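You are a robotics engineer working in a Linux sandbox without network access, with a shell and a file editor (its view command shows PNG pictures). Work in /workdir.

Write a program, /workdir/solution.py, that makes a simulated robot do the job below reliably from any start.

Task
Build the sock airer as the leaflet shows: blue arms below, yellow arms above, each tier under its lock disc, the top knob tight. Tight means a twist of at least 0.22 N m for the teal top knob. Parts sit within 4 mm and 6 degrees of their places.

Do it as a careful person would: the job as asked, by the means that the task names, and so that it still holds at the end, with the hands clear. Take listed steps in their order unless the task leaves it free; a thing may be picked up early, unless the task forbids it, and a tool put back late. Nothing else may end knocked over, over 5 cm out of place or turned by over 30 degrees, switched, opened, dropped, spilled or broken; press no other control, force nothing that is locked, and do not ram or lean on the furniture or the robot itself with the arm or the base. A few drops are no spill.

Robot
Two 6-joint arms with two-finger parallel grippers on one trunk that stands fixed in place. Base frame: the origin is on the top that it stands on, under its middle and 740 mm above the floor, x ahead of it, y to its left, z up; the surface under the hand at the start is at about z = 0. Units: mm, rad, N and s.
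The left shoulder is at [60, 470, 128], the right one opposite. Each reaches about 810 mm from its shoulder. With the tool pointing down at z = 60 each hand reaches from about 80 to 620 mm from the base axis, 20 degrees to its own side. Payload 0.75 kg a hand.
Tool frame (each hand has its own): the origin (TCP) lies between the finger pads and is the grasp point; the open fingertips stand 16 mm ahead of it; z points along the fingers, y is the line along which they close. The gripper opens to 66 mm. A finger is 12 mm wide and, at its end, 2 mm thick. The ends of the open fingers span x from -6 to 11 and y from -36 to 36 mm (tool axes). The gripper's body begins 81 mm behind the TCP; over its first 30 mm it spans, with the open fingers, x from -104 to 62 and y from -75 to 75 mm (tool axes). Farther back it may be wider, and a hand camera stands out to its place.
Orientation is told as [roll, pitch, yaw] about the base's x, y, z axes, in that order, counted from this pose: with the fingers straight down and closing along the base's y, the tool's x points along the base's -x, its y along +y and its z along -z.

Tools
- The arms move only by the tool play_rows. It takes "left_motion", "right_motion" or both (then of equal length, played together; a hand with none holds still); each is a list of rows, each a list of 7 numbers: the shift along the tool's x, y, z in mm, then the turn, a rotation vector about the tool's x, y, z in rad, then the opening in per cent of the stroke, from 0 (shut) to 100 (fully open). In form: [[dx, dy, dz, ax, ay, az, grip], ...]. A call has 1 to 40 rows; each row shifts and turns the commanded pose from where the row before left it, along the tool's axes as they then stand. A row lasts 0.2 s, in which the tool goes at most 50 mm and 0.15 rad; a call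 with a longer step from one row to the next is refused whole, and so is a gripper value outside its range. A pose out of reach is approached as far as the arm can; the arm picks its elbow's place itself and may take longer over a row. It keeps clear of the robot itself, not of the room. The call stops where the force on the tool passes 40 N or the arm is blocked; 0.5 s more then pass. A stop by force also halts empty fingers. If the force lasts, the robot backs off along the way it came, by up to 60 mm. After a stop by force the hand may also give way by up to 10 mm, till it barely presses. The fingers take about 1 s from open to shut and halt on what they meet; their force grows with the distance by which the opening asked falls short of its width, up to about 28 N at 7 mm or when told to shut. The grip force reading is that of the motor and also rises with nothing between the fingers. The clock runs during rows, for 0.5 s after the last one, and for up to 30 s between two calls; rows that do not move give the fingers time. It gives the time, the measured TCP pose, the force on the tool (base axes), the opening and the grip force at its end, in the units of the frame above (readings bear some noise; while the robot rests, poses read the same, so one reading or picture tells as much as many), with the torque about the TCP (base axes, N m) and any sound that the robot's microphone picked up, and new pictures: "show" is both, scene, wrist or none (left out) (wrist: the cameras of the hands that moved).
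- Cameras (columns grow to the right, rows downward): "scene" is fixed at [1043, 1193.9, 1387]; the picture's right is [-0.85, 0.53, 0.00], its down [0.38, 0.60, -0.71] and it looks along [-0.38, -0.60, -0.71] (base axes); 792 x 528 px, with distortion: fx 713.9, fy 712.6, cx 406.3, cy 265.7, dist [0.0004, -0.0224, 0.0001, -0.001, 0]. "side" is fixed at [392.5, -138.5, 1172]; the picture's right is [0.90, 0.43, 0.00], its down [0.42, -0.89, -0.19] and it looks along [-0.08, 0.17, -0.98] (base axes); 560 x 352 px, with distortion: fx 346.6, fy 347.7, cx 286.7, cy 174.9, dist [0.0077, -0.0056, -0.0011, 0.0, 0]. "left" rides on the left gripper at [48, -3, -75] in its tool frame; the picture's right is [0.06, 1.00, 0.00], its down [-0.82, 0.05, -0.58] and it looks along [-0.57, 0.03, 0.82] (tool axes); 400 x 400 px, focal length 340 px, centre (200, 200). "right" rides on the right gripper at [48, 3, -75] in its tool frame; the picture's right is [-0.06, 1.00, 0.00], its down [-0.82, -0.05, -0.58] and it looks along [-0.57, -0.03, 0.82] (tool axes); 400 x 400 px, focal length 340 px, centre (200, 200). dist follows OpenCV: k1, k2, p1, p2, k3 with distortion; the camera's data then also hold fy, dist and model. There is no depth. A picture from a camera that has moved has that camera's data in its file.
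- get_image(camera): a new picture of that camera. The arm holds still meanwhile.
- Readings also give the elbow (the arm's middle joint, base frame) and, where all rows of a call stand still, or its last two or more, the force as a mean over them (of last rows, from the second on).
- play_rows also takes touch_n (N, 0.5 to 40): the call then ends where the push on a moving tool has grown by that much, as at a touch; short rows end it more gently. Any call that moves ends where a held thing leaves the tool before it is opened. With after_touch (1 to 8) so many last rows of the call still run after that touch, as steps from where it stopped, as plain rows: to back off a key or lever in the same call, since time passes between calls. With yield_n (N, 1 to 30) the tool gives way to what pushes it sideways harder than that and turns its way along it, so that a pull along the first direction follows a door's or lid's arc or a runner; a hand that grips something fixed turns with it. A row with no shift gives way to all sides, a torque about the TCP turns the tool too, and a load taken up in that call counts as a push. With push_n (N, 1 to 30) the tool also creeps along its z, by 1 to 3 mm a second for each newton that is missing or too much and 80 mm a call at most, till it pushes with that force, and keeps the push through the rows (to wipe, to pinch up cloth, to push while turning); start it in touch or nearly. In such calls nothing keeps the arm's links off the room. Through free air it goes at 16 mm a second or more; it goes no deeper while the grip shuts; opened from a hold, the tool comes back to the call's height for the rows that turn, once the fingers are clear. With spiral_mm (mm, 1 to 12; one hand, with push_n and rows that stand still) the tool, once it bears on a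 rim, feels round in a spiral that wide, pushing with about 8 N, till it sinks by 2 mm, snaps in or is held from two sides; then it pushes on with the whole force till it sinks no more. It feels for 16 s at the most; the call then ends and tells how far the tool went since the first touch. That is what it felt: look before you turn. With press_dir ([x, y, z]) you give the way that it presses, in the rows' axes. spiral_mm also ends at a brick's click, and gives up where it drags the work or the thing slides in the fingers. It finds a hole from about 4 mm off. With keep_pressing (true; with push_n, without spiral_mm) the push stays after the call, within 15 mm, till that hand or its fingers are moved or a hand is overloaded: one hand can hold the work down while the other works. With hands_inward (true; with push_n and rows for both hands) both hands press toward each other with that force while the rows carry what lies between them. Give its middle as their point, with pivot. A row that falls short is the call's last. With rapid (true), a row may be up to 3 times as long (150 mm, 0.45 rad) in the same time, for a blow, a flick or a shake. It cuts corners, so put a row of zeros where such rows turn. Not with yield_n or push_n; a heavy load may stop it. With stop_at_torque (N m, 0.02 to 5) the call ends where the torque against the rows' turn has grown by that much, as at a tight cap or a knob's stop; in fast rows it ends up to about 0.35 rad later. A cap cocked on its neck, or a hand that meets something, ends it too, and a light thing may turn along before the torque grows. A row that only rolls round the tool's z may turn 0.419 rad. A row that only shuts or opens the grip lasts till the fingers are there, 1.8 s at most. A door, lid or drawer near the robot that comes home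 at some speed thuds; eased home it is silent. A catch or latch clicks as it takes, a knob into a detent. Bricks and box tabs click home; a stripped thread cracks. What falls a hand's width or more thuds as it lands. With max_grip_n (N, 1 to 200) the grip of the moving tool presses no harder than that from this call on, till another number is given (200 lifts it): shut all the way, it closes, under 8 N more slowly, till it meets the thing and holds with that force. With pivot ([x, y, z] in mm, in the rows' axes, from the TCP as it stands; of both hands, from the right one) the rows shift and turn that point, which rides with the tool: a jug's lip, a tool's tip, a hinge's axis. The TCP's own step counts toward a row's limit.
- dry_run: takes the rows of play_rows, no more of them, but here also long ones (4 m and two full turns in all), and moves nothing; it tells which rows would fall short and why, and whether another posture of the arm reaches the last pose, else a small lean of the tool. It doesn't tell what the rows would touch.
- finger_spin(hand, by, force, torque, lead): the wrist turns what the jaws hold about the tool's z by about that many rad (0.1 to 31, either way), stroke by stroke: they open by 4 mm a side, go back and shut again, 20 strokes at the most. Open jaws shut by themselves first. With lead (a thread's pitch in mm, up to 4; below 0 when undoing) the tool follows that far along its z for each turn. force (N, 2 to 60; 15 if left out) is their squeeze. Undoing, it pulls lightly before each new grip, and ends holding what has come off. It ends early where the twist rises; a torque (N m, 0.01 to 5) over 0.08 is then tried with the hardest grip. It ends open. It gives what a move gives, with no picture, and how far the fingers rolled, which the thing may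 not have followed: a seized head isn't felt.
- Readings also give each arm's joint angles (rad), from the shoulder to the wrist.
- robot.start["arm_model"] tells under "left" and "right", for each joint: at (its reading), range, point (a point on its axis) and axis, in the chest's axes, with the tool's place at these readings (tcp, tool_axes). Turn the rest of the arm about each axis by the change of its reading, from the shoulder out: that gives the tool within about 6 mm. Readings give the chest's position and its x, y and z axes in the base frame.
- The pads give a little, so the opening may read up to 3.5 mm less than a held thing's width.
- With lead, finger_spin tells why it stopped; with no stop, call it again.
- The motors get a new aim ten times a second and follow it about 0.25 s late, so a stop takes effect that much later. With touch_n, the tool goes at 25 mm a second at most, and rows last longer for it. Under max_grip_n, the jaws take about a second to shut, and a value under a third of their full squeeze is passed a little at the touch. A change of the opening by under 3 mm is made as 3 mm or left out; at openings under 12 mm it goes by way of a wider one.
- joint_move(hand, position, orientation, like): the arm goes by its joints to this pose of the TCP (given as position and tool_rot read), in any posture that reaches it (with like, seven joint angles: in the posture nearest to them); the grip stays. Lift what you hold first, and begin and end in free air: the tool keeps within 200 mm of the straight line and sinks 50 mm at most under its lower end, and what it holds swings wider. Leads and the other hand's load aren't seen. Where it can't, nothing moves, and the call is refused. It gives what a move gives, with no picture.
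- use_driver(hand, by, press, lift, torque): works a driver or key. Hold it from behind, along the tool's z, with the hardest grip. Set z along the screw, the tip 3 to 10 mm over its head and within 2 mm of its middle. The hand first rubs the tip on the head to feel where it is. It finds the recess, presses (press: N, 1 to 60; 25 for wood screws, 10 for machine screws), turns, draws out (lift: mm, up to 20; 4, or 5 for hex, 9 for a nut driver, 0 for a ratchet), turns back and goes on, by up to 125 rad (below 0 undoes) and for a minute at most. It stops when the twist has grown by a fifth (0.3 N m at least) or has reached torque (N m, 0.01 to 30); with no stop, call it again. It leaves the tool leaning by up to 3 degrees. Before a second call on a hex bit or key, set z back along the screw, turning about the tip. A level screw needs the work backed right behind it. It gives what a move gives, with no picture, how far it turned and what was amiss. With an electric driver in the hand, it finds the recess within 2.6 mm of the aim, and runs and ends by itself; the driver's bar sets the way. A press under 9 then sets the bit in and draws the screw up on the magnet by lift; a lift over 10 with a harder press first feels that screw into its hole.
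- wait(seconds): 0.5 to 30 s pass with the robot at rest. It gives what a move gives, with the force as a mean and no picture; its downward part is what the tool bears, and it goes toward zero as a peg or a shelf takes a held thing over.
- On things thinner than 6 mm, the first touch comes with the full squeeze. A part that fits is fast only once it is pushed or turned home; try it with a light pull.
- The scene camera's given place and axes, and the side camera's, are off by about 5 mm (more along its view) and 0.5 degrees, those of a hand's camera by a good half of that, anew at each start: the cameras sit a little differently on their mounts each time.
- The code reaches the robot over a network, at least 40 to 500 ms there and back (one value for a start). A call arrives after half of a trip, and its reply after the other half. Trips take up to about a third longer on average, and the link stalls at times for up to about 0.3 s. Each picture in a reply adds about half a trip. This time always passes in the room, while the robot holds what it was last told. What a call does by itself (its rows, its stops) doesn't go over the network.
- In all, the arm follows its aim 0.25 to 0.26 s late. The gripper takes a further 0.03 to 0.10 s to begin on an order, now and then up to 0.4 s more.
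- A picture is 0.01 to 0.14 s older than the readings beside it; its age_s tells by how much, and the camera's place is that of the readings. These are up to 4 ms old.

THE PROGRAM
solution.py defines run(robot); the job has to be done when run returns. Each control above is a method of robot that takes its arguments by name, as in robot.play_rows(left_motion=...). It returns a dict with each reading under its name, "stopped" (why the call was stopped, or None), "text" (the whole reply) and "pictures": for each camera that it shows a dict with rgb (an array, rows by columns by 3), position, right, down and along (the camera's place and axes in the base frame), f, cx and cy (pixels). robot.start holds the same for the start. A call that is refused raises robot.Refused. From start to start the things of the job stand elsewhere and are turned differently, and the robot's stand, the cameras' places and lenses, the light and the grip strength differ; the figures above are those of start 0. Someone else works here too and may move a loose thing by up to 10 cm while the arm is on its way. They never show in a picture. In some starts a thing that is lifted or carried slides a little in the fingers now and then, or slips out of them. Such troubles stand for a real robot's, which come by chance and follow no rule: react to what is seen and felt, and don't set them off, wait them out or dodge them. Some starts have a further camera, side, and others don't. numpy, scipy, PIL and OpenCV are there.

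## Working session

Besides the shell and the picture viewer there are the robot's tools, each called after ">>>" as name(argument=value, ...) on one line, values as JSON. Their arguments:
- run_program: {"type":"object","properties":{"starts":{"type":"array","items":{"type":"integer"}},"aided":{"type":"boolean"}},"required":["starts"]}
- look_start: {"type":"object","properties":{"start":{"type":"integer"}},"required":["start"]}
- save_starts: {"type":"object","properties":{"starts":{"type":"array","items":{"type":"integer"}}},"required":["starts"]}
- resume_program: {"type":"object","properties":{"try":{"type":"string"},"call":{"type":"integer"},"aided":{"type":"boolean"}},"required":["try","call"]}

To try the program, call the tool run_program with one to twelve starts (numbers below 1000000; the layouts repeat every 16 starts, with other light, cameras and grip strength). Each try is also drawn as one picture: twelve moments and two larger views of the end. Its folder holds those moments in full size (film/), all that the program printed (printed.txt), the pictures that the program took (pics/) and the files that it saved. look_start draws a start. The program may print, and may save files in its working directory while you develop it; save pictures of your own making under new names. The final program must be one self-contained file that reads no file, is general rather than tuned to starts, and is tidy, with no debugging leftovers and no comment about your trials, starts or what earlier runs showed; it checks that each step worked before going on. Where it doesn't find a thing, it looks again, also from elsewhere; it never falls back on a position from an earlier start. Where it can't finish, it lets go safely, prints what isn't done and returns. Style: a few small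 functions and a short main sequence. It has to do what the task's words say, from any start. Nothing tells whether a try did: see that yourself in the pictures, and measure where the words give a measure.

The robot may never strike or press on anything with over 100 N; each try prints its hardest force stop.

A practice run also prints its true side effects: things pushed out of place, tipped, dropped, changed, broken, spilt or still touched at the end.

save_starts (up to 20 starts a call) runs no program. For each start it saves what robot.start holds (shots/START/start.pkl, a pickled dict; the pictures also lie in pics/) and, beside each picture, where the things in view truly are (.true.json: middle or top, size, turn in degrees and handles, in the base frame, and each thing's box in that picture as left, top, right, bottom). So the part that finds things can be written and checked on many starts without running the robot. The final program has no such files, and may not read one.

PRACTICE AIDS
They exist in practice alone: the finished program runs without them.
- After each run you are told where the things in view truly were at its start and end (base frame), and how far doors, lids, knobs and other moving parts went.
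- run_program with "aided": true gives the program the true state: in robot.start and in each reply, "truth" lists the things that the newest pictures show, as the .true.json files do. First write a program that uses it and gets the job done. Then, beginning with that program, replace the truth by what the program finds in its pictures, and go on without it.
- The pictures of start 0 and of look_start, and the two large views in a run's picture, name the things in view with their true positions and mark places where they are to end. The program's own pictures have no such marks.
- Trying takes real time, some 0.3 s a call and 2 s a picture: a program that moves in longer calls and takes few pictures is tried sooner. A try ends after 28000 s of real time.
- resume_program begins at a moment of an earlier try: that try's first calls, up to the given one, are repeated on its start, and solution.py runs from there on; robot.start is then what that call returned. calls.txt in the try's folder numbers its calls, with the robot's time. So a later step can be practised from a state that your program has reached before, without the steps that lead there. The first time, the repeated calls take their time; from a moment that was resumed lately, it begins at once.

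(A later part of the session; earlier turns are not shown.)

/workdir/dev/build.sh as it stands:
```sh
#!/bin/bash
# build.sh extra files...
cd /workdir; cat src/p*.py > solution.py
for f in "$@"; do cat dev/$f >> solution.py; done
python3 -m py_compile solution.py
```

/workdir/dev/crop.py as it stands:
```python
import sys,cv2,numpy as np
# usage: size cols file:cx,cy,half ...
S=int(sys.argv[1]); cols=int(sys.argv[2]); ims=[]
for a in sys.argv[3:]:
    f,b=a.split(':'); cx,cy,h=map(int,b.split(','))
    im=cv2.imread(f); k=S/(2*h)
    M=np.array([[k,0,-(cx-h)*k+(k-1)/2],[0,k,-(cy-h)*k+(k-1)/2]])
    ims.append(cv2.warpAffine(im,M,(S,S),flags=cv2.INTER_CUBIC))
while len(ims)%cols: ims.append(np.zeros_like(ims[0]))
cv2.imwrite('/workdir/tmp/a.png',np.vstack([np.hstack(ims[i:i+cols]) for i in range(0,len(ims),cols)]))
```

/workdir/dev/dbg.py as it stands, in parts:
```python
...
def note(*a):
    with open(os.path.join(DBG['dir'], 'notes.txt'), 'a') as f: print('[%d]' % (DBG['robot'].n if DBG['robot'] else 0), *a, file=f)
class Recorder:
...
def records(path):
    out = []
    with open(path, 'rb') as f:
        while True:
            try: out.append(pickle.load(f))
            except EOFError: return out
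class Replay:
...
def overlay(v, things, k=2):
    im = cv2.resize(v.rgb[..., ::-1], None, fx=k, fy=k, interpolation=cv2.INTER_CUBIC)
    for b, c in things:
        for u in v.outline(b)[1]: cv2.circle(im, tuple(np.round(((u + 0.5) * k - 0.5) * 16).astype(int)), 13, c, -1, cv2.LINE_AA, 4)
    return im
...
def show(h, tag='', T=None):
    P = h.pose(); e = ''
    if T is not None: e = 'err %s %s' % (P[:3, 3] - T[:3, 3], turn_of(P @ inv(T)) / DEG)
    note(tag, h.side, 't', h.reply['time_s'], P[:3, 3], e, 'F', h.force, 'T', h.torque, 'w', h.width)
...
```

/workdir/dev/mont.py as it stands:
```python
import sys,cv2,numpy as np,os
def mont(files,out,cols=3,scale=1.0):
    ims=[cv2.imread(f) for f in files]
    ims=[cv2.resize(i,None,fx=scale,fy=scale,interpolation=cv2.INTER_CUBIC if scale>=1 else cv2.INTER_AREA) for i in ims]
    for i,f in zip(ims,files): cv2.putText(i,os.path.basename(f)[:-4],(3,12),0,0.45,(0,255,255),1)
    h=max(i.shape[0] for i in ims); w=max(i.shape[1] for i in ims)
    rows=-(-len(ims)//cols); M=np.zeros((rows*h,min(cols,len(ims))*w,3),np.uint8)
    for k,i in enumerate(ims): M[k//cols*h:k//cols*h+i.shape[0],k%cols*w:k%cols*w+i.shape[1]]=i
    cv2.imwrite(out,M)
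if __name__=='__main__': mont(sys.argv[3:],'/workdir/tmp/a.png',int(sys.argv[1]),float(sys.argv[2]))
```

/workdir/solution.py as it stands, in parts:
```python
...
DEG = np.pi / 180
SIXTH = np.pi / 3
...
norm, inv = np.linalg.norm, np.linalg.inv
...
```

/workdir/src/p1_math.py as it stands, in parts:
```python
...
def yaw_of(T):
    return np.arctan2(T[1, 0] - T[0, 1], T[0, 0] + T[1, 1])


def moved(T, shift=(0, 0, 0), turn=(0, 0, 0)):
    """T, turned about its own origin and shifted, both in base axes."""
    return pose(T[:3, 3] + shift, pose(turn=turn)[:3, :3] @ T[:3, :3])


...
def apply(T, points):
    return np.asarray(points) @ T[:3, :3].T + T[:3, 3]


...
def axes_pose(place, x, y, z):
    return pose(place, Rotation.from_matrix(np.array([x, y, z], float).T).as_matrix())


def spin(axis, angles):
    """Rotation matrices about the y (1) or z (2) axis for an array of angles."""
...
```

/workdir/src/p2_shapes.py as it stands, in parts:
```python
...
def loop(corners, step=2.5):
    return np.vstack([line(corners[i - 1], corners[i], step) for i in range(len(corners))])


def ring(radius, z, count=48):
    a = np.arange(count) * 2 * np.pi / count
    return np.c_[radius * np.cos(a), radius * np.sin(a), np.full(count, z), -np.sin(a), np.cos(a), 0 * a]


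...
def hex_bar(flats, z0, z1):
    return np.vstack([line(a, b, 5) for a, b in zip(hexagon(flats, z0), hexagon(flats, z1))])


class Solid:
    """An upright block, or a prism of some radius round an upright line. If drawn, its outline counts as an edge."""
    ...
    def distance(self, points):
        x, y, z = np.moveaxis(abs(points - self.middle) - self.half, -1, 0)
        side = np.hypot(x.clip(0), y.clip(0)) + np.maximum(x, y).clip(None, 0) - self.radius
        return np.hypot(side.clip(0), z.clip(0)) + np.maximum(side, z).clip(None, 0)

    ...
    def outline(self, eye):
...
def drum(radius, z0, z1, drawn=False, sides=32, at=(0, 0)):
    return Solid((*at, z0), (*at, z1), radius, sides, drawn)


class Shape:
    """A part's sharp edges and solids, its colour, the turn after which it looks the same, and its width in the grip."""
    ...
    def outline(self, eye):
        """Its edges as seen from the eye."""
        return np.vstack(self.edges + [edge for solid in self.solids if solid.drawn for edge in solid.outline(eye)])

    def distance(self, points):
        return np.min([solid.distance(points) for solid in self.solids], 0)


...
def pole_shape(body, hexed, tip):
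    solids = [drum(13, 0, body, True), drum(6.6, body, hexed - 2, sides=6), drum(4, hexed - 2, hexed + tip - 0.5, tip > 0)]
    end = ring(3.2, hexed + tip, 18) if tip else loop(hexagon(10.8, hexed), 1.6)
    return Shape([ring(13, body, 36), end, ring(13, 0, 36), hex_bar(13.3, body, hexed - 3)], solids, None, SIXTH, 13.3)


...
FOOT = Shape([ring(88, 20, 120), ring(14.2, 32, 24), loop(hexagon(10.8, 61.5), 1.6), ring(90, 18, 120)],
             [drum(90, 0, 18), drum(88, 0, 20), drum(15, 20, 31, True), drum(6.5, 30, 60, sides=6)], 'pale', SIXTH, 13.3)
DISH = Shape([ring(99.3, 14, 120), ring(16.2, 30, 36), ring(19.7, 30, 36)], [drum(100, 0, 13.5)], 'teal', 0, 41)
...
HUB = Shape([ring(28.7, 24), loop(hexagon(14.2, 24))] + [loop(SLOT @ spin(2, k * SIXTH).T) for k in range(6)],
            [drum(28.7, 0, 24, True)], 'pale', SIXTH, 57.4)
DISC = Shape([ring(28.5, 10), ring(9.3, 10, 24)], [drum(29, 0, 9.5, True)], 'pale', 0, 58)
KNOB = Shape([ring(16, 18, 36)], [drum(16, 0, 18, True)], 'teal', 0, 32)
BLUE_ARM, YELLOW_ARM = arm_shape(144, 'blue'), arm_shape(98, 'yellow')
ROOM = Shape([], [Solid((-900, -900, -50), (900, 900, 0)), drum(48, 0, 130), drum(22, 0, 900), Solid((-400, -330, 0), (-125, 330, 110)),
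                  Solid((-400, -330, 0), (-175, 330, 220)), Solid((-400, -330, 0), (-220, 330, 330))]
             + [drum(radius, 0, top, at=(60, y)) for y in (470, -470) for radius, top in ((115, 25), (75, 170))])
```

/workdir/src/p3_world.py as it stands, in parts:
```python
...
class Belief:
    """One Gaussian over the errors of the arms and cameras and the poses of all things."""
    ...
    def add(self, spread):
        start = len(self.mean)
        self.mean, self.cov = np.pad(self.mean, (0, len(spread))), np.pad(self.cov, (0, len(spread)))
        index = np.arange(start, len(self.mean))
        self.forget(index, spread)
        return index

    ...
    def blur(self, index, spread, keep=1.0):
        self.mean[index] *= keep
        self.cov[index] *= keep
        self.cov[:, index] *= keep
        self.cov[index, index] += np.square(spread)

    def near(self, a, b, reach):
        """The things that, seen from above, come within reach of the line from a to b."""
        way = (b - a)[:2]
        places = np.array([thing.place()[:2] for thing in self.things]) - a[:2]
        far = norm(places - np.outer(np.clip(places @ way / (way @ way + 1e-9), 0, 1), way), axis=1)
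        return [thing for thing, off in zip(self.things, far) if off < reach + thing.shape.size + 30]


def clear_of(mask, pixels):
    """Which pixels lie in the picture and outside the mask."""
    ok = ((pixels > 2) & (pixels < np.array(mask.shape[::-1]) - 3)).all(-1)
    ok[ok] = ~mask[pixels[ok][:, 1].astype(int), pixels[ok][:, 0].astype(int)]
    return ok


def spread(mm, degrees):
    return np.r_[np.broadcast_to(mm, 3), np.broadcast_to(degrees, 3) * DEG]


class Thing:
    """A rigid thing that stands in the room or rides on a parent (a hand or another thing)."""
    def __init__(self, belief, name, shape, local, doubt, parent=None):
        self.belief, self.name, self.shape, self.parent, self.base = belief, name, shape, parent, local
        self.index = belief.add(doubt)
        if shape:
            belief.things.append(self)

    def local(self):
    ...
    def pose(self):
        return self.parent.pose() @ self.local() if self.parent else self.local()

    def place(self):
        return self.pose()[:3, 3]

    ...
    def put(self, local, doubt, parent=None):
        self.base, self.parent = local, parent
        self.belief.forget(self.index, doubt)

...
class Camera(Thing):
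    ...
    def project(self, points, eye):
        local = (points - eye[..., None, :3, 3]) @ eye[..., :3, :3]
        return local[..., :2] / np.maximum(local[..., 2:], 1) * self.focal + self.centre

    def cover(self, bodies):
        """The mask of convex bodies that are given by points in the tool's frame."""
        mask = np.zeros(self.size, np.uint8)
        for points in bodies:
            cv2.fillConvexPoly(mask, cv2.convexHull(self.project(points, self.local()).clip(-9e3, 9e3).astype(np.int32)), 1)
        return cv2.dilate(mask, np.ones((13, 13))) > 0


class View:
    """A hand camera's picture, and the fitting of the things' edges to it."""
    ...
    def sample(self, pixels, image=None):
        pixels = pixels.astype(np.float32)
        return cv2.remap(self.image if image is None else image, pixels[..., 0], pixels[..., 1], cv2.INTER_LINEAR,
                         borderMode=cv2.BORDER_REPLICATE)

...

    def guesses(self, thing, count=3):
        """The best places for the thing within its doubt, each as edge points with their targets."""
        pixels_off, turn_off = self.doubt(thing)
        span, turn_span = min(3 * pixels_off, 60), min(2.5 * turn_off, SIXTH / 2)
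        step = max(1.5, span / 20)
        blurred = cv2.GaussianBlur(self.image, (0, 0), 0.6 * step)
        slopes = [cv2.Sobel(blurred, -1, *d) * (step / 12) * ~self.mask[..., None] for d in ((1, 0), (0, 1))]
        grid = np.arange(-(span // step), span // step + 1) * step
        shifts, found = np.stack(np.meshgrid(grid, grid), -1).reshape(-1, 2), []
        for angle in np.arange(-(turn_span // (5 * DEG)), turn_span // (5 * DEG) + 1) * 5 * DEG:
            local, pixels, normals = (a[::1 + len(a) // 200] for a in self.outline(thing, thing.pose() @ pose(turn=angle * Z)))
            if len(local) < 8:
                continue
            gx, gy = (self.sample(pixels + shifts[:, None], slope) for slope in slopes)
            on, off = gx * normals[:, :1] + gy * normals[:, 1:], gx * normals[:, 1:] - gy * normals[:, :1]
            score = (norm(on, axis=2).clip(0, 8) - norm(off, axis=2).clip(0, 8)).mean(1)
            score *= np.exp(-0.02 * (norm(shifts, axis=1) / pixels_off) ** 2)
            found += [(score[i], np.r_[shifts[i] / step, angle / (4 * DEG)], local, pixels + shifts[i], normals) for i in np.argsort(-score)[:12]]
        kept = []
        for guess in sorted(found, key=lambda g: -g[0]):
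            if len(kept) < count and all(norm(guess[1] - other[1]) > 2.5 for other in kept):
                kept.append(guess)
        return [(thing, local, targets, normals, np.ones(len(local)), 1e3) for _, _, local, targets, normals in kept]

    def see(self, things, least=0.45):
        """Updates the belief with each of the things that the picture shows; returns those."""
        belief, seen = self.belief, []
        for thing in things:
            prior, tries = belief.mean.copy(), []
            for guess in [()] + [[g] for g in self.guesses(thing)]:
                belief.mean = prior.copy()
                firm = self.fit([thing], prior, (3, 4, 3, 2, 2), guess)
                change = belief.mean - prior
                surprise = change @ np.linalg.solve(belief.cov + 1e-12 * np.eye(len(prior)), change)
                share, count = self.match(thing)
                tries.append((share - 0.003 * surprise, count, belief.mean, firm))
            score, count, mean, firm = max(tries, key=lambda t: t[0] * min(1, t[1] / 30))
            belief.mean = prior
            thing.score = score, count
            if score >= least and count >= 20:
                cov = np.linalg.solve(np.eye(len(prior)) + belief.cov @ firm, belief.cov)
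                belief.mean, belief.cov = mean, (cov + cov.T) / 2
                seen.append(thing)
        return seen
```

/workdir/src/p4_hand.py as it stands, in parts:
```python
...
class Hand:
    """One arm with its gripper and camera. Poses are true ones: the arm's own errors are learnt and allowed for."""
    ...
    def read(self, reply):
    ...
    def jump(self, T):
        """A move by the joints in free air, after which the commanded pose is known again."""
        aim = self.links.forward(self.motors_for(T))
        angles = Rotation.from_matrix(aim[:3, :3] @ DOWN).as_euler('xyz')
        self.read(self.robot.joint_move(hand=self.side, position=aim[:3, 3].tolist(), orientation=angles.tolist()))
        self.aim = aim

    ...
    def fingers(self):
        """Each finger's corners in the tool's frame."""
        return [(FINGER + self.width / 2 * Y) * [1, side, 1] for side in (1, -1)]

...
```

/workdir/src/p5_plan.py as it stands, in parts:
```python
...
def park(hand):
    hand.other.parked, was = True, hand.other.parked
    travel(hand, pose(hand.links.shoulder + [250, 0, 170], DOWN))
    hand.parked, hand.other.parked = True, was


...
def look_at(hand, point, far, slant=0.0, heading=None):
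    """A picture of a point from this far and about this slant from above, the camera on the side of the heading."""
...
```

```bash
cd /workdir; python3 - <<'EOF'
p='/workdir/src/p3_world.py'; s=open(p).read()
s=s.replace('''        self.index = belief.add(doubt)
        if shape:
            belief.things.append(self)
''','''        self.index = belief.add(doubt)
''')
s=s.replace('''def clear_of(''','''class Fixture:
    """Something that only stands in the way."""

    def __init__(self, shape, T=np.eye(4)):
        self.shape, self.pose = shape, T.copy


def clear_of(''',1)
s=s.replace('''        way = (b - a)[:2]
        places = np.array([thing.place()[:2] for thing in self.things]) - a[:2]''','''        way = (b - a)[:2]
        places = np.array([thing.place()[:2] for thing in self.things]).reshape(-1, 2) - a[:2]''')
open(p,'w').write(s)
EOF
cat > dev/ex7.py <<'EOF'
SWEEP=[(200,0,0,10),(390,70,70,10),(380,330,-60,0),(270,500,140,20),(170,270,0,0),(10,220,100,0),(20,220,-20,25)]
def run(robot):
    robot=Recorder(robot); B=Belief(); L,R=(Hand(robot,B,s) for s in ('left','right')); L.other,R.other=R,L
    B.fixtures=[Fixture(ROOM),Fixture(Shape([],[Solid((-150,-650,0),(600,650,205))]))]
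    for h in (L,R): h.jump(moved(h.pose(),[0,0,270-h.pose()[2,3]]))
    for h in (L,R): park(h)
    for h,s in ((L,1),(R,-1)):
        for x,y,turn,slant in SWEEP:
            p=np.array([x,s*y,0.]); d=p-h.links.shoulder; t=time.time()
            try: look_at(h,p,380,slant*DEG,np.arctan2(d[1],d[0])+s*turn*DEG)
            except Trouble as e: note(e,p)
            show(h,'sweep'); note(h.motors,time.time()-t)
EOF
dev/build.sh dbg.py ex7.py
```

```text
(no output)
```

>>> run_program(starts=[0,9], aided=true)

```text
start 0: the program ran to its end; ended at 152 s after 41 calls; force stops 0; side effects: none; picture: runs/009_start0/film.png
truly, at the start (base frame, mm): airer foot middle [220.0, 150.0, 31.0], turned 90.0 degrees; teal drip dish middle [47.0, -190.0, 15.0], turned -97.0 degrees; long airer pole middle [8.0, 246.0, 111.0], turned 113.0 degrees; white hub middle [310.0, -6.0, 12.0], turned 55.0 degrees; long blue arm middle [416.0, -188.0, 33.0], turned 84.0 degrees; long blue arm middle [373.0, -183.0, 33.0], turned 84.0 degrees; long blue arm middle [329.0, -179.0, 33.0], turned 84.0 degrees; long blue arm middle [285.0, -174.0, 33.0], turned 84.0 degrees; long blue arm middle [242.0, -169.0, 33.0], turned 84.0 degrees; long blue arm middle [198.0, -164.0, 33.0], turned 84.0 degrees; grey lock disc middle [147.0, 331.0, 5.0], turned -111.0 degrees; short airer pole middle [-20.0, 311.0, 88.0], turned 113.0 degrees; white hub middle [455.0, 133.0, 12.0], turned -144.0 degrees; short yellow arm middle [431.0, 411.0, 33.0], turned 88.0 degrees; short yellow arm middle [388.0, 413.0, 33.0], turned 88.0 degrees; short yellow arm middle [344.0, 415.0, 33.0], turned 88.0 degrees
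truly, at the end (base frame, mm): airer foot middle [220.0, 150.0, 31.0], turned 90.0 degrees; teal drip dish middle [47.0, -190.0, 15.0], turned -97.0 degrees; long airer pole middle [8.0, 246.0, 111.0], turned 113.0 degrees; white hub middle [310.0, -6.0, 12.0], turned 55.0 degrees; long blue arm middle [416.0, -188.0, 33.0], turned 84.0 degrees; long blue arm middle [373.0, -183.0, 33.0], turned 84.0 degrees; long blue arm middle [329.0, -179.0, 33.0], turned 84.0 degrees; long blue arm middle [285.0, -174.0, 33.0], turned 84.0 degrees; long blue arm middle [242.0, -169.0, 33.0], turned 84.0 degrees; long blue arm middle [198.0, -164.0, 33.0], turned 84.0 degrees; grey lock disc middle [147.0, 331.0, 5.0], turned -111.0 degrees; short airer pole middle [-20.0, 311.0, 88.0], turned 113.0 degrees; white hub middle [455.0, 133.0, 12.0], turned -144.0 degrees; short yellow arm middle [431.0, 411.0, 33.0], turned 88.0 degrees; short yellow arm middle [388.0, 413.0, 33.0], turned 88.0 degrees; short yellow arm middle [344.0, 415.0, 33.0], turned 88.0 degrees

start 9: the program ran to its end; ended at 156 s after 41 calls; force stops 0; side effects: none; picture: runs/009_start9/film.png
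truly, at the start (base frame, mm): airer foot middle [185.0, 2.0, 31.0], turned 96.0 degrees; teal drip dish middle [19.0, -232.0, 15.0], turned -5.0 degrees; long airer pole middle [-82.0, 112.0, 111.0], turned 79.0 degrees; white hub middle [276.0, -175.0, 12.0], turned 141.0 degrees; long blue arm middle [395.0, -323.0, 33.0], turned 93.0 degrees; long blue arm middle [351.0, -325.0, 33.0], turned 93.0 degrees; long blue arm middle [307.0, -327.0, 33.0], turned 93.0 degrees; long blue arm middle [263.0, -329.0, 33.0], turned 93.0 degrees; long blue arm middle [219.0, -331.0, 33.0], turned 93.0 degrees; long blue arm middle [175.0, -333.0, 33.0], turned 93.0 degrees; grey lock disc middle [340.0, 35.0, 5.0], turned 0.0 degrees; short airer pole middle [-69.0, 181.0, 88.0], turned 79.0 degrees; white hub middle [360.0, -55.0, 12.0], turned 1.0 degrees; short yellow arm middle [347.0, 299.0, 33.0], turned 92.0 degrees; short yellow arm middle [303.0, 297.0, 33.0], turned 92.0 degrees; short yellow arm middle [259.0, 296.0, 33.0], turned 92.0 degrees
truly, at the end (base frame, mm): airer foot middle [185.0, 2.0, 31.0], turned 96.0 degrees; teal drip dish middle [19.0, -232.0, 15.0], turned -5.0 degrees; long airer pole middle [-82.0, 112.0, 111.0], turned 79.0 degrees; white hub middle [276.0, -175.0, 12.0], turned 141.0 degrees; long blue arm middle [395.0, -323.0, 33.0], turned 93.0 degrees; long blue arm middle [351.0, -325.0, 33.0], turned 93.0 degrees; long blue arm middle [307.0, -327.0, 33.0], turned 93.0 degrees; long blue arm middle [263.0, -329.0, 33.0], turned 93.0 degrees; long blue arm middle [219.0, -331.0, 33.0], turned 93.0 degrees; long blue arm middle [175.0, -333.0, 33.0], turned 93.0 degrees; grey lock disc middle [340.0, 35.0, 5.0], turned 0.0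 degrees; short airer pole middle [-69.0, 181.0, 88.0], turned 79.0 degrees; white hub middle [360.0, -55.0, 12.0], turned 1.0 degrees; short yellow arm middle [347.0, 299.0, 33.0], turned 92.0 degrees; short yellow arm middle [303.0, 297.0, 33.0], turned 92.0 degrees; short yellow arm middle [259.0, 296.0, 33.0], turned 92.0 degrees
```

```bash
cd /workdir; cut -c1-150 runs/009_start9/notes.txt | head -16; python3 dev/mont.py 7 0.56 $(ls runs/009_start9/pics/*.png | tail -n 14) $(ls runs/009_start0/pics/*.png | tail -n 14)
```

```text
[6] sweep left t 15.1 [206.7  52.1 286.9]  F [0.5 0.6 1.5] T [ 0.08  0.   -0.03] w 66.1
[6] [-1.11 -0.1   1.63 -0.33  1.03 -2.6 ] 6.246330261230469
[9] sweep left t 28.7 [336.4  63.6 284. ]  F [-1.8  3.6 -2.4] T [-0.04  0.03 -0.05] w 66.1
[9] [-1.22  0.4   0.96  0.65  1.69  1.77] 11.628862380981445
[12] sweep left t 41.0 [388.3 347.2 289.2]  F [2.1 0.1 0.6] T [ 0.02 -0.06  0.04] w 66.1
[12] [-0.07 -0.1   1.57 -0.52  1.62 -1.68] 10.027959108352661
[14] sweep left t 47.6 [180.4 541.7 274.6]  F [2.  1.1 1.5] T [ 0.02 -0.1  -0.03] w 66.1
[14] [ 0.38 -0.66  1.99  0.11  1.88  0.93] 5.1735992431640625
[16] sweep left t 56.0 [173.1 287.7 289.7]  F [ 0.3 -0.4 -0.2] T [ 0.12  0.04 -0.01] w 66.1
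[16] [-0.77 -0.77  2.08 -0.26  1.38 -2.62] 5.84480619430542
[19] sweep left t 69.2 [ -4.4 228.3 290.9]  F [ 2.   2.1 -1.7] T [-0.06  0.09 -0.05] w 66.1
[19] [-2.17 -0.22  1.69  0.46  1.94  1.09] 9.069683074951172
[22] sweep left t 80.2 [ 72.9 294.9 275.4]  F [ 1.4 -0.3  1.1] T [ 0.1   0.02 -0.09] w 66.1
[22] [-0.57 -0.9   2.28 -0.78  1.66 -1.74] 7.717339277267456
[25] sweep right t 91.0 [207.8 -52.9 287.8]  F [0.4 1.7 0.8] T [-0.05 -0.05 -0.01] w 66.1
[25] [ 1.11 -0.1   1.63  0.32  1.03  2.6 ] 7.653615951538086
```

View /workdir/tmp/a.png

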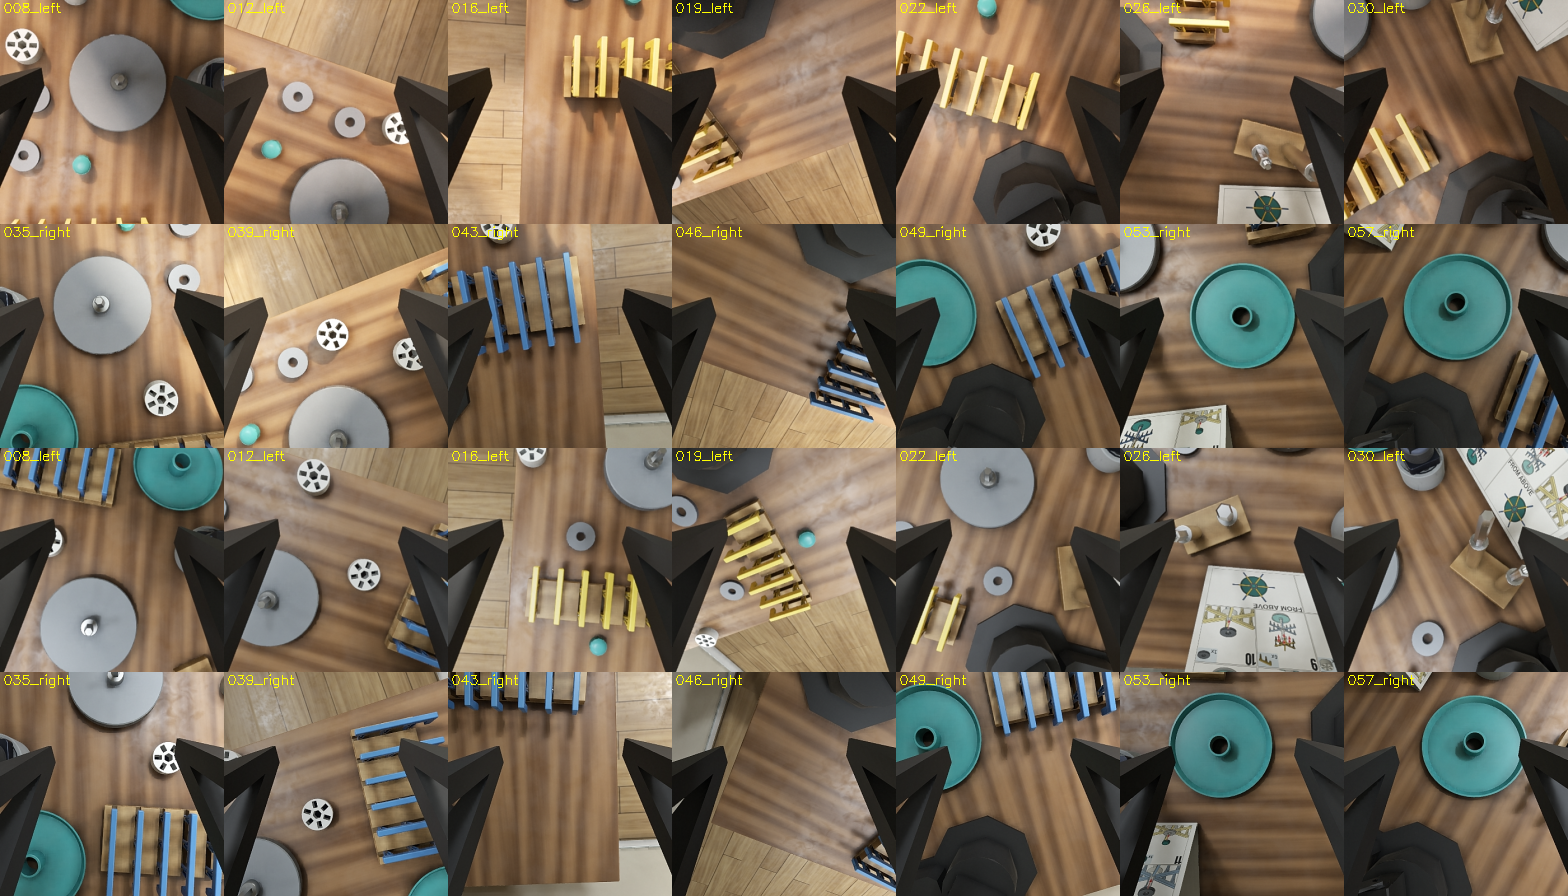

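```bash
cd /workdir; cat > tmp/m1.py <<'EOF'
exec(open('/workdir/dev/lib.py').read())
import json
D={}
for s in range(16):
    st=pickle.load(open(f'shots/{s}/start.pkl','rb'))
    for cam in ('side','scene','left','right'):
        if cam not in st['pictures']: continue
        pic=st['pictures'][cam]; C=axes_pose(pic['position'],pic['right'],pic['down'],pic['along'])
        j=json.load(open(f'shots/{s}/pics/000_{cam}.true.json')); j=j if isinstance(j,list) else j['things']
        im=cv2.GaussianBlur(pic['rgb'].astype(np.float32),(0,0),.6)
        for t in j:
            b=[v for k,v in t.items() if 'box' in k][0]; l,tp,r,bt=[int(round(x)) for x in b]
            p=im[max(tp,0):bt,max(l,0):r].reshape(-1,3)
            if len(p)<30: continue
            n=t['name']; p=p[p.max(1)>70]
            if len(p)<20: continue
            R,G,Bl=p.T+1
            key={'blue':Bl/R,'yellow':G-Bl,'teal':G/R,'foot':Bl/R,'hub':Bl,'disc':Bl/R}
            for k,v in key.items():
                if k in n:
                    q=p[np.argsort(-v)[int(len(p)*.03):int(len(p)*.12)+1]].mean(0); D.setdefault(k,[]).append([q[1]/q[0],q[2]/q[0],q[0]])
        if cam in('left','right'):
            p=im.reshape(-1,3); p=p[(p[:,0]>70)&(p[:,0]>p[:,2]*1.3)]; q=np.median(p,0); D.setdefault('table',[]).append([q[1]/q[0],q[2]/q[0],q[0]])
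for k,v in D.items(): print(k,len(v),*[np.percentile(np.array(v)[:,i],[3,15,50,85,97]) for i in range(3)])
for f,u in (('runs/009_start9/pics/026_left.png',(235,240)),('runs/009_start9/pics/030_left.png',(235,80)),('runs/009_start0/pics/026_left.png',(165,150)),('runs/009_start0/pics/030_left.png',(225,235))):
    im=cv2.blur(cv2.imread(f),(7,7))[...,::-1].astype(float); q=im[u[1],u[0]]; t=np.median(im.reshape(-1,3),0); print(q,q[1:]/q[0],t[1:]/t[0])
EOF
python3 tmp/m1.py; python3 dev/crop.py 400 4 runs/009_start9/pics/026_left.png:280,260,90 runs/009_start9/pics/030_left.png:250,70,90 runs/009_start0/pics/026_left.png:160,140,90 runs/009_start0/pics/030_left.png:260,210,100
```

```text
Traceback (most recent call last):
  File "/workdir/tmp/m1.py", line 12, in <module>
    b=[v for k,v in t.items() if 'box' in k][0]; l,tp,r,bt=[int(round(x)) for x in b]
      ~~~~~~~~~~~~~~~~~~~~~~~~~~~~~~~~~~~~~~^^^
IndexError: list index out of range
```

View /workdir/tmp/a.png

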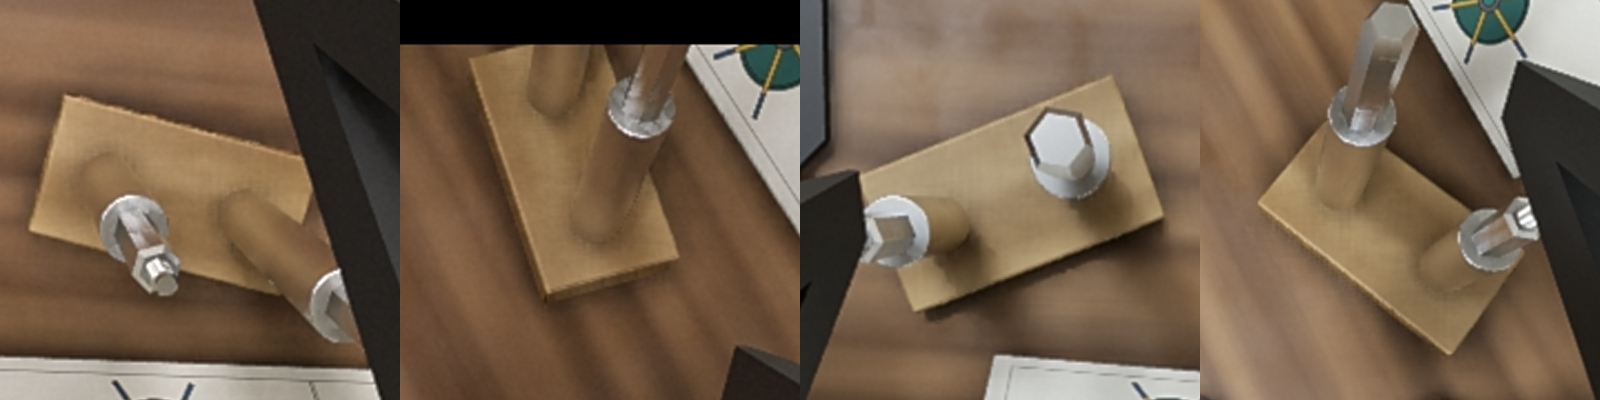

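```bash
cd /workdir; python3 -c "
import json; j=json.load(open('shots/0/pics/000_side.true.json')); print(j[0] if isinstance(j,list) else (j.keys(), j['things'][0]))"; sed -i "s/b=\[v for k,v in t.items() if 'box' in k\]\[0\]/b=[v for k,v in t.items() if isinstance(v,list) and len(v)==4][0]/" tmp/m1.py; python3 tmp/m1.py
```

```text
(dict_keys(['time_s', 'things']), {'name': 'airer foot', 'centre': [220.0, 150.0, 31.0], 'size': [180.0, 180.0, 62.0], 'yaw': 90.0, 'tilt': 0, 'foot_top_z': [0.0, 62.0], 'box': [252, 116, 304, 163]})Traceback (most recent call last):
  File "/workdir/tmp/m1.py", line 12, in <module>
    b=[v for k,v in t.items() if isinstance(v,list) and len(v)==4][0]; l,tp,r,bt=[int(round(x)) for x in b]
      ~~~~~~~~~~~~~~~~~~~~~~~~~~~~~~~~~~~~~~~~~~~~~~~~~~~~~~~~~~~~^^^
IndexError: list index out of range
```

```bash
cd /workdir; sed -i "s/        for t in j:/        for t in [t for t in j if 'box' in t]:/" tmp/m1.py; python3 tmp/m1.py
```

```text
foot 45 [0.96 0.98 1.01 1.07 1.09] [0.91 0.94 1.01 1.1  1.19] [104.24 113.6  130.69 152.09 177.89]
teal 32 [1.94 2.05 2.15 2.25 2.39] [1.74 1.94 2.05 2.25 2.58] [44.47 49.11 57.8  65.95 78.49]
hub 105 [0.95 0.97 0.99 1.02 1.05] [0.87 0.93 0.96 1.01 1.06] [170.08 214.77 234.54 247.71 252.95]
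blue 245 [1.24 1.33 1.45 1.57 1.64] [1.5  1.66 1.9  2.17 2.35] [ 51.44  59.41  75.58  98.79 112.09]
disc 43 [0.95 0.97 1.01 1.06 1.08] [0.92 0.95 1.   1.12 1.15] [ 92.95 121.31 148.1  182.39 195.67]
yellow 123 [0.81 0.86 0.91 0.94 0.96] [0.32 0.42 0.5  0.61 0.7 ] [173.67 202.4  223.57 234.79 245.41]
table 32 [0.76 0.8  0.82 0.85 0.86] [0.54 0.56 0.61 0.64 0.66] [135.8  145.37 161.14 176.99 184.28]
[143. 113.  80.] [0.79 0.56] [0.77 0.59]
[131. 103.  70.] [0.79 0.53] [0.74 0.53]
[153. 129.  95.] [0.84 0.62] [0.83 0.66]
[171. 145. 105.] [0.85 0.61] [0.81 0.64]
```

```bash
cd /workdir; cat > tmp/m1.py <<'EOF'
exec(open('/workdir/dev/lib.py').read())
def soft(x,a,b): return np.clip((x-a)/(b-a),0,1)
def likeness(image):
    r,g,b=np.moveaxis(image+1,-1,0)
    hue=(g-b)/np.maximum(r-b,12); table=np.median(hue[(r>1.25*b)&(hue<0.62)&(r>60)])
    return {'pale':soft(b/r,.74,.86)*soft(b/r,1.45,1.3)*soft(g,50,70),
      'teal':soft(g/r,1.1,1.3)*soft(b/g,1.18,1.08),'blue':soft(b/r,1.15,1.35)*soft(b/g,1.05,1.15),
      'yellow':soft(hue,.68,.78)*soft((g-b)/r,.15,.25)*soft(r/g,.9,1),'wood':soft(hue-table,.04,.12)*soft(b/r,.8,.72)}
rows=[]
for f in ['9/pics/008_left','9/pics/016_left','9/pics/022_left','9/pics/026_left','9/pics/049_right','0/pics/012_left','0/pics/019_left','0/pics/026_left']:
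    im=cv2.imread('runs/009_start'+f+'.png'); x=cv2.GaussianBlur(im[...,::-1].astype(np.float32),(0,0),1); K=likeness(x)
    col={'pale':(255,255,255),'teal':(160,200,0),'blue':(255,60,0),'yellow':(0,255,255),'wood':(0,0,160)}
    o=np.clip(sum(K[k][...,None]*np.array(c) for k,c in col.items()),0,255).astype(np.uint8)
    rows.append(cv2.resize(np.vstack([im,o]),None,fx=.5,fy=.5,interpolation=cv2.INTER_AREA))
cv2.imwrite('tmp/a.png',np.hstack(rows))
EOF
python3 tmp/m1.py
```

```text
(no output)
```

View /workdir/tmp/a.png

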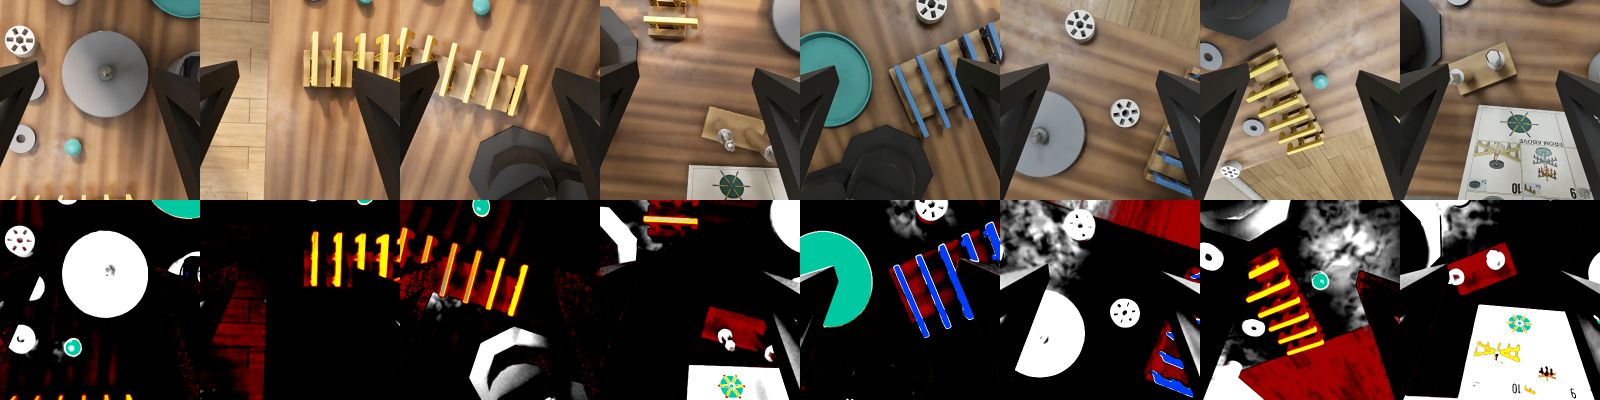

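```bash
cd /workdir; python3 - <<'EOF'
p='/workdir/src/p2_shapes.py'; s=open(p).read()
s=s.replace("ROOM = Shape","HOLDER = Shape([loop(np.array([[62, 30, 16], [-62, 30, 16], [-62, -30, 16], [62, -30, 16]]))], [Solid((-62, -30, 0), (62, 30, 16))], 'wood', np.pi)\nROOM = Shape")
s=s.replace("Shape([ring(13, body, 36), end, ring(13, 0, 36), hex_bar(13.3, body, hexed - 3)]","Shape([ring(13, body, 48), end, hex_bar(13.3, body, hexed - 3)]").replace("[drum(13, 0, body, True), drum(6.6","[drum(13, 0, body), drum(6.6")
open(p,'w').write(s)
p='/workdir/src/p3_world.py'; s=open(p).read()
s=s.replace("def guesses(self, thing, count=3):","def guesses(self, thing, within, count=3):").replace("min(3 * pixels_off, 60), min(2.5 * turn_off, SIXTH / 2)","min(3 * pixels_off, within), min(2.5 * turn_off, SIXTH / 2) * (thing.shape.period > 0)")
s=s.replace("def see(self, things, least=0.45):","def see(self, things, least=0.45, within=60):").replace("for g in self.guesses(thing)]","for g in self.guesses(thing, within)]")
s=s.replace('''        for thing in things:
            prior, tries''','''        for thing in things:
            thing.score = 0, 0
            if len(self.outline(thing)[0]) < 20:
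                continue
            prior, tries''')
open(p,'w').write(s)
EOF
cat > src/p6_find.py <<'EOF'

# ---------------------------------------------------------------- finding the parts

TABLE = np.array([[-110, -600], [540, 620]])
SWEEP = [(200, 0, 0, 10), (390, 70, 70, 10), (340, 330, -60, 0), (270, 500, 140, 20), (190, 260, 0, 15), (10, 220, 100, 0)]
CELL = 2.0


def likeness(image, colour):
    """How well each pixel has this colour, from 0 to 1."""
    def rise(value, low, high):
        return np.clip((value - low) / (high - low), 0, 1)

    r, g, b = np.moveaxis(image + 1, -1, 0)
    hue = (g - b) / np.maximum(r - b, 12)
    hue = hue - np.median(np.r_[hue[(r > 1.25 * b) & (hue < 0.62) & (r > 60)], 0.45])
    return {'pale': rise(b / r, 0.74, 0.86) * rise(b / r, 1.45, 1.3) * rise(g, 50, 70),
            'teal': rise(g / r, 1.1, 1.3) * rise(b / g, 1.18, 1.08),
            'blue': rise(b / r, 1.15, 1.35) * rise(b / g, 1.05, 1.15),
            'yellow': rise(hue, 0.14, 0.28) * rise((g - b) / r, 0.15, 0.25) * rise(r / g, 0.9, 1),
            'wood': rise(hue, 0.04, 0.1) * rise(b / r, 0.8, 0.72)}[colour].astype(np.float32)


def scan(view, shape, rest):
    """Poses at which the picture has the shape's colour and size, best first; rest is the shape's pose but for place and yaw."""
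    solid, eye = shape.solids[0], view.camera.pose()
    middle = apply(rest, solid.middle)
    floor = np.stack(np.meshgrid(*[np.arange(*span, CELL) for span in TABLE.T], [middle[2] + solid.half[2] / 2], indexing='ij'), -1)[:, :, 0]
    pixels = view.project(floor, eye)
    shown = clear_of(view.mask, pixels).astype(np.float32)
    colour = view.sample(pixels, likeness(view.image, shape.colour)) * shown
    steps = np.arange(-(count := int((norm(solid.half[:2]) + solid.radius + 14) / CELL)), count + 1) * CELL
    patch = np.stack(np.meshgrid(steps, steps, [0], indexing='ij'), -1)[:, :, 0]
    scores, yaws = [], [0.0] if solid.radius else np.arange(0, np.pi, 4 * DEG)
    for yaw in yaws:
        out = Solid(-solid.half - 99 * Z, solid.half + 99 * Z, solid.radius).distance(patch @ spin(2, yaw))
        core, band = ((a / a.sum()).astype(np.float32) for a in (out < 0, (out > 2) & (out < 12)))
        inner, outer, inner_shown, outer_shown = (cv2.filter2D(a, -1, k, borderType=0) for a in (colour, shown) for k in (core, band))
        scores.append((inner / (inner_shown + 0.01) - outer / (outer_shown + 0.01)) * (outer_shown > (0.55 if solid.radius else 0.93)))
    best, found = np.max(scores, 0), []
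    peaks = np.argwhere((best > 0.3) & (best == cv2.dilate(best, np.ones((13, 13)))))
    for i, j in sorted(peaks, key=lambda peak: -best[tuple(peak)])[:8]:
        yaw = yaws[np.argmax([score[i, j] for score in scores])]
        found.append(pose(floor[i, j] * [1, 1, 0], yaw * Z) @ pose(-middle * [1, 1, 0]) @ rest)
    return found


def vacant(belief, shape, T):
    """Whether the middle of a shape at this pose is clear of all that is known."""
    middle = apply(T, shape.solids[0].middle)
    column = middle + np.outer([-20, 0, 20], Z) * (middle[2] > 25)
    return all(other.shape.distance(apply(inv(other.pose()), column)).min() > (-1 if other.shape is ROOM else 14)
               for other in belief.things + belief.fixtures[:1])


def discover(view, parts):
    """Looks in the picture for those of the parts whose place is not known."""
    belief = view.belief
    for shape in dict.fromkeys(part.shape for part in parts):
        missing = [part for part in parts if part.shape is shape and part not in belief.things]
        for T in scan(view, shape, pose(50 * Z * (shape.period > np.pi))) if missing else ():
            if missing and vacant(belief, shape, T):
                missing[0].put(T, spread([40, 40, 0.3], [0.3, 0.3, {0: 0, SIXTH: 20}.get(shape.period, 3)]))
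                if view.see(missing[:1], 0.55, 12):
                    belief.things.append(missing.pop(0))
EOF
cat > tmp/m1.py <<'EOF'
exec(open('/workdir/dev/lib.py').read())
run=sys.argv[1]; L=records(f'{run}/rec.pkl'); rp=Replay(f'{run}/rec.pkl')
B=Belief(); H={s:Hand(rp,B,s) for s in ('left','right')}; B.fixtures=[Fixture(ROOM)]
parts=[Thing(B,n,s,np.eye(4),spread(0,0)) for n,s,k in (('foot',FOOT,1),('dish',DISH,1),('hub',HUB,2),('disc',DISC,2),('knob',KNOB,1),('blue',BLUE_ARM,6),('yellow',YELLOW_ARM,6),('holder',HOLDER,1)) for _ in range(k)]
open('tmp/notes.txt','w'); ims=[]
for i,(name,kw,r) in enumerate(L[1:]):
    if isinstance(r,str): continue
    if name!='get_image':
        for h in H.values():
            if h.side+'_motion' in kw or kw.get('hand')==h.side: h.read(r)
    else:
        h=H[kw['camera']]; v=View(r['pictures'][h.side],h.camera,h.camera.cover(h.fingers())); t=time.time()
        note('---',i); v.see([p for p in parts if p in B.things]); discover(v,parts); note(time.time()-t)
        im=overlay(v,[(p,(0,0,255)) for p in B.things],1); im[v.mask]//=2; im[v.mask,2]+=40; ims.append(im)
for p in B.things:
    c=apply(p.pose(),p.shape.solids[0].middle); tr=min(rp.start['truth'],key=lambda t:norm(c[:2]-t['centre'][:2]))
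    print(p.name,c,round(yaw_of(p.pose())/DEG,1),'|',c[:2]-tr['centre'][:2] if norm(c[:2]-tr['centre'][:2])<30 else '',tr['yaw'])
cv2.imwrite('tmp/a.png',cv2.resize(np.vstack([np.hstack(ims[:7]),np.hstack(ims[7:14])]),None,fx=.56,fy=.56,interpolation=cv2.INTER_AREA))
EOF
python3 tmp/m1.py runs/009_start0; cut -c5-200 tmp/notes.txt | tr '\n' ' ' | sed 's/see left//g; s/see right//g; s/---/\n/g; s/,[0-9.]*mm,[0-9.]*d//g' | tr -s ' '
```

```text
foot [229.2  147.72   9.14] 14.7 | [ 9.2  -2.28] 90.0
dish [  57.39 -190.41    6.58] 0.0 | [10.39 -0.41] -97.0
hub [318.66  -8.59  11.9 ] -4.7 | [ 8.66 -2.59] 55.0
blue [ 212.77 -123.14   55.02] 83.4 |  84.0
holder [ 278.4  -122.03    8.28] -6.2 |  84.0
hub [465.98 131.48  12.11] -23.9 | [10.98 -1.52] -144.0
disc [357.02 295.17   4.89] 0.0 |  88.0
knob [311.92 511.38   9.25] 0.0 |  88.0
yellow [351.58 409.65  54.87] 88.1 | [ 7.58 -5.35] 88.0
yellow [307.91 411.23  54.86] 87.9 |  88.0
yellow [264.3  413.11  55.05] 88.1 |  88.0
yellow [395.44 408.7   54.94] 87.9 | [ 7.44 -4.3 ] 88.0
yellow [439.49 407.39  54.62] 87.5 | [ 8.49 -3.61] 88.0
disc [155.86 328.98   4.76] 0.0 | [ 8.86 -2.02] -111.0
yellow [220.83 416.41  54.97] 87.6 |  -111.0
blue [ 250.6  -169.6    55.17] 83.5 | [ 8.6 -0.6] 84.0
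blue [ 294.7  -169.66   54.68] 83.4 | [9.7  4.34] 84.0
blue [ 424.4  -197.76   55.03] 83.2 | [ 8.4  -9.76] 84.0

 5 foot(0.61,248) dish(0.88,142) hub(0.85,55) !hub(0.12,109) !disc(0.14,48) blue(0.60,86) !blue(0.37,87) holder(0.58,121) 7.6360578536987305 
 8 !foot(0.16,184) hub(0.95,162) blue(0.52,82) holder(0.70,60) hub(0.99,162) !disc(0.11,76) 5.58679723739624 
 11 !foot(0.45,125) hub(0.95,71) disc(0.89,76) !disc(0.23,76) !disc(0.30,76) knob(0.93,44) yellow(0.92,96) yellow(0.89,96) yellow(0.72,96) yellow(0.92,96) yellow(0.86,96) 5.931010484695435 
 13 hub(0.99,144) disc(0.95,76) knob(0.92,44) yellow(0.74,96) yellow(0.76,96) yellow(0.76,78) yellow(0.78,96) yell !yellow(0.23,83) 5.306930780410767 
 15 foot(0.61,210) disc(0.97,76) yellow(0.99,96) 4.384463787078857 
 18 1.4269440174102783 
 21 foot(0.87,38) disc(1.00,76) 1.686096429824829 
 24 foot(0.82,144) dish(0.77,98) hub(0.98,109) blue(0.64,88) !holder(0.30,122) blue(0.71,86) blue(0.76,87) 2.8741800785064697 
 27 !foot(0.17,98) !dish(0.23,23) !hub(0.22,162) blue(0.48,83) blue(0.83,51) blue(0.60,50) !holder(0.17,111,26.5mm,3.7 blue(0.73,104) 2.849506378173828 
 30 blue(0.75,40) blue(0.50,38) blue(0.82,48) !blue(0.40,104) !blue(0.29,104) 2.46547532081604 
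 32 blue(0.85,75) !blue(0.49,86) 2.011986017227173 
 34 dish(0.87,107) blue(0.82,44) blue(0.81,60) blue(0.62,53) !holder(0.02,25) !blue(0.52,96) !blue(0.33,104) !blue(0.39,104) 2.4756693840026855 
 37 dish(0.93,187) 1.8982539176940918 
 40 dish(0.94,175) 1.9276983737945557 
```

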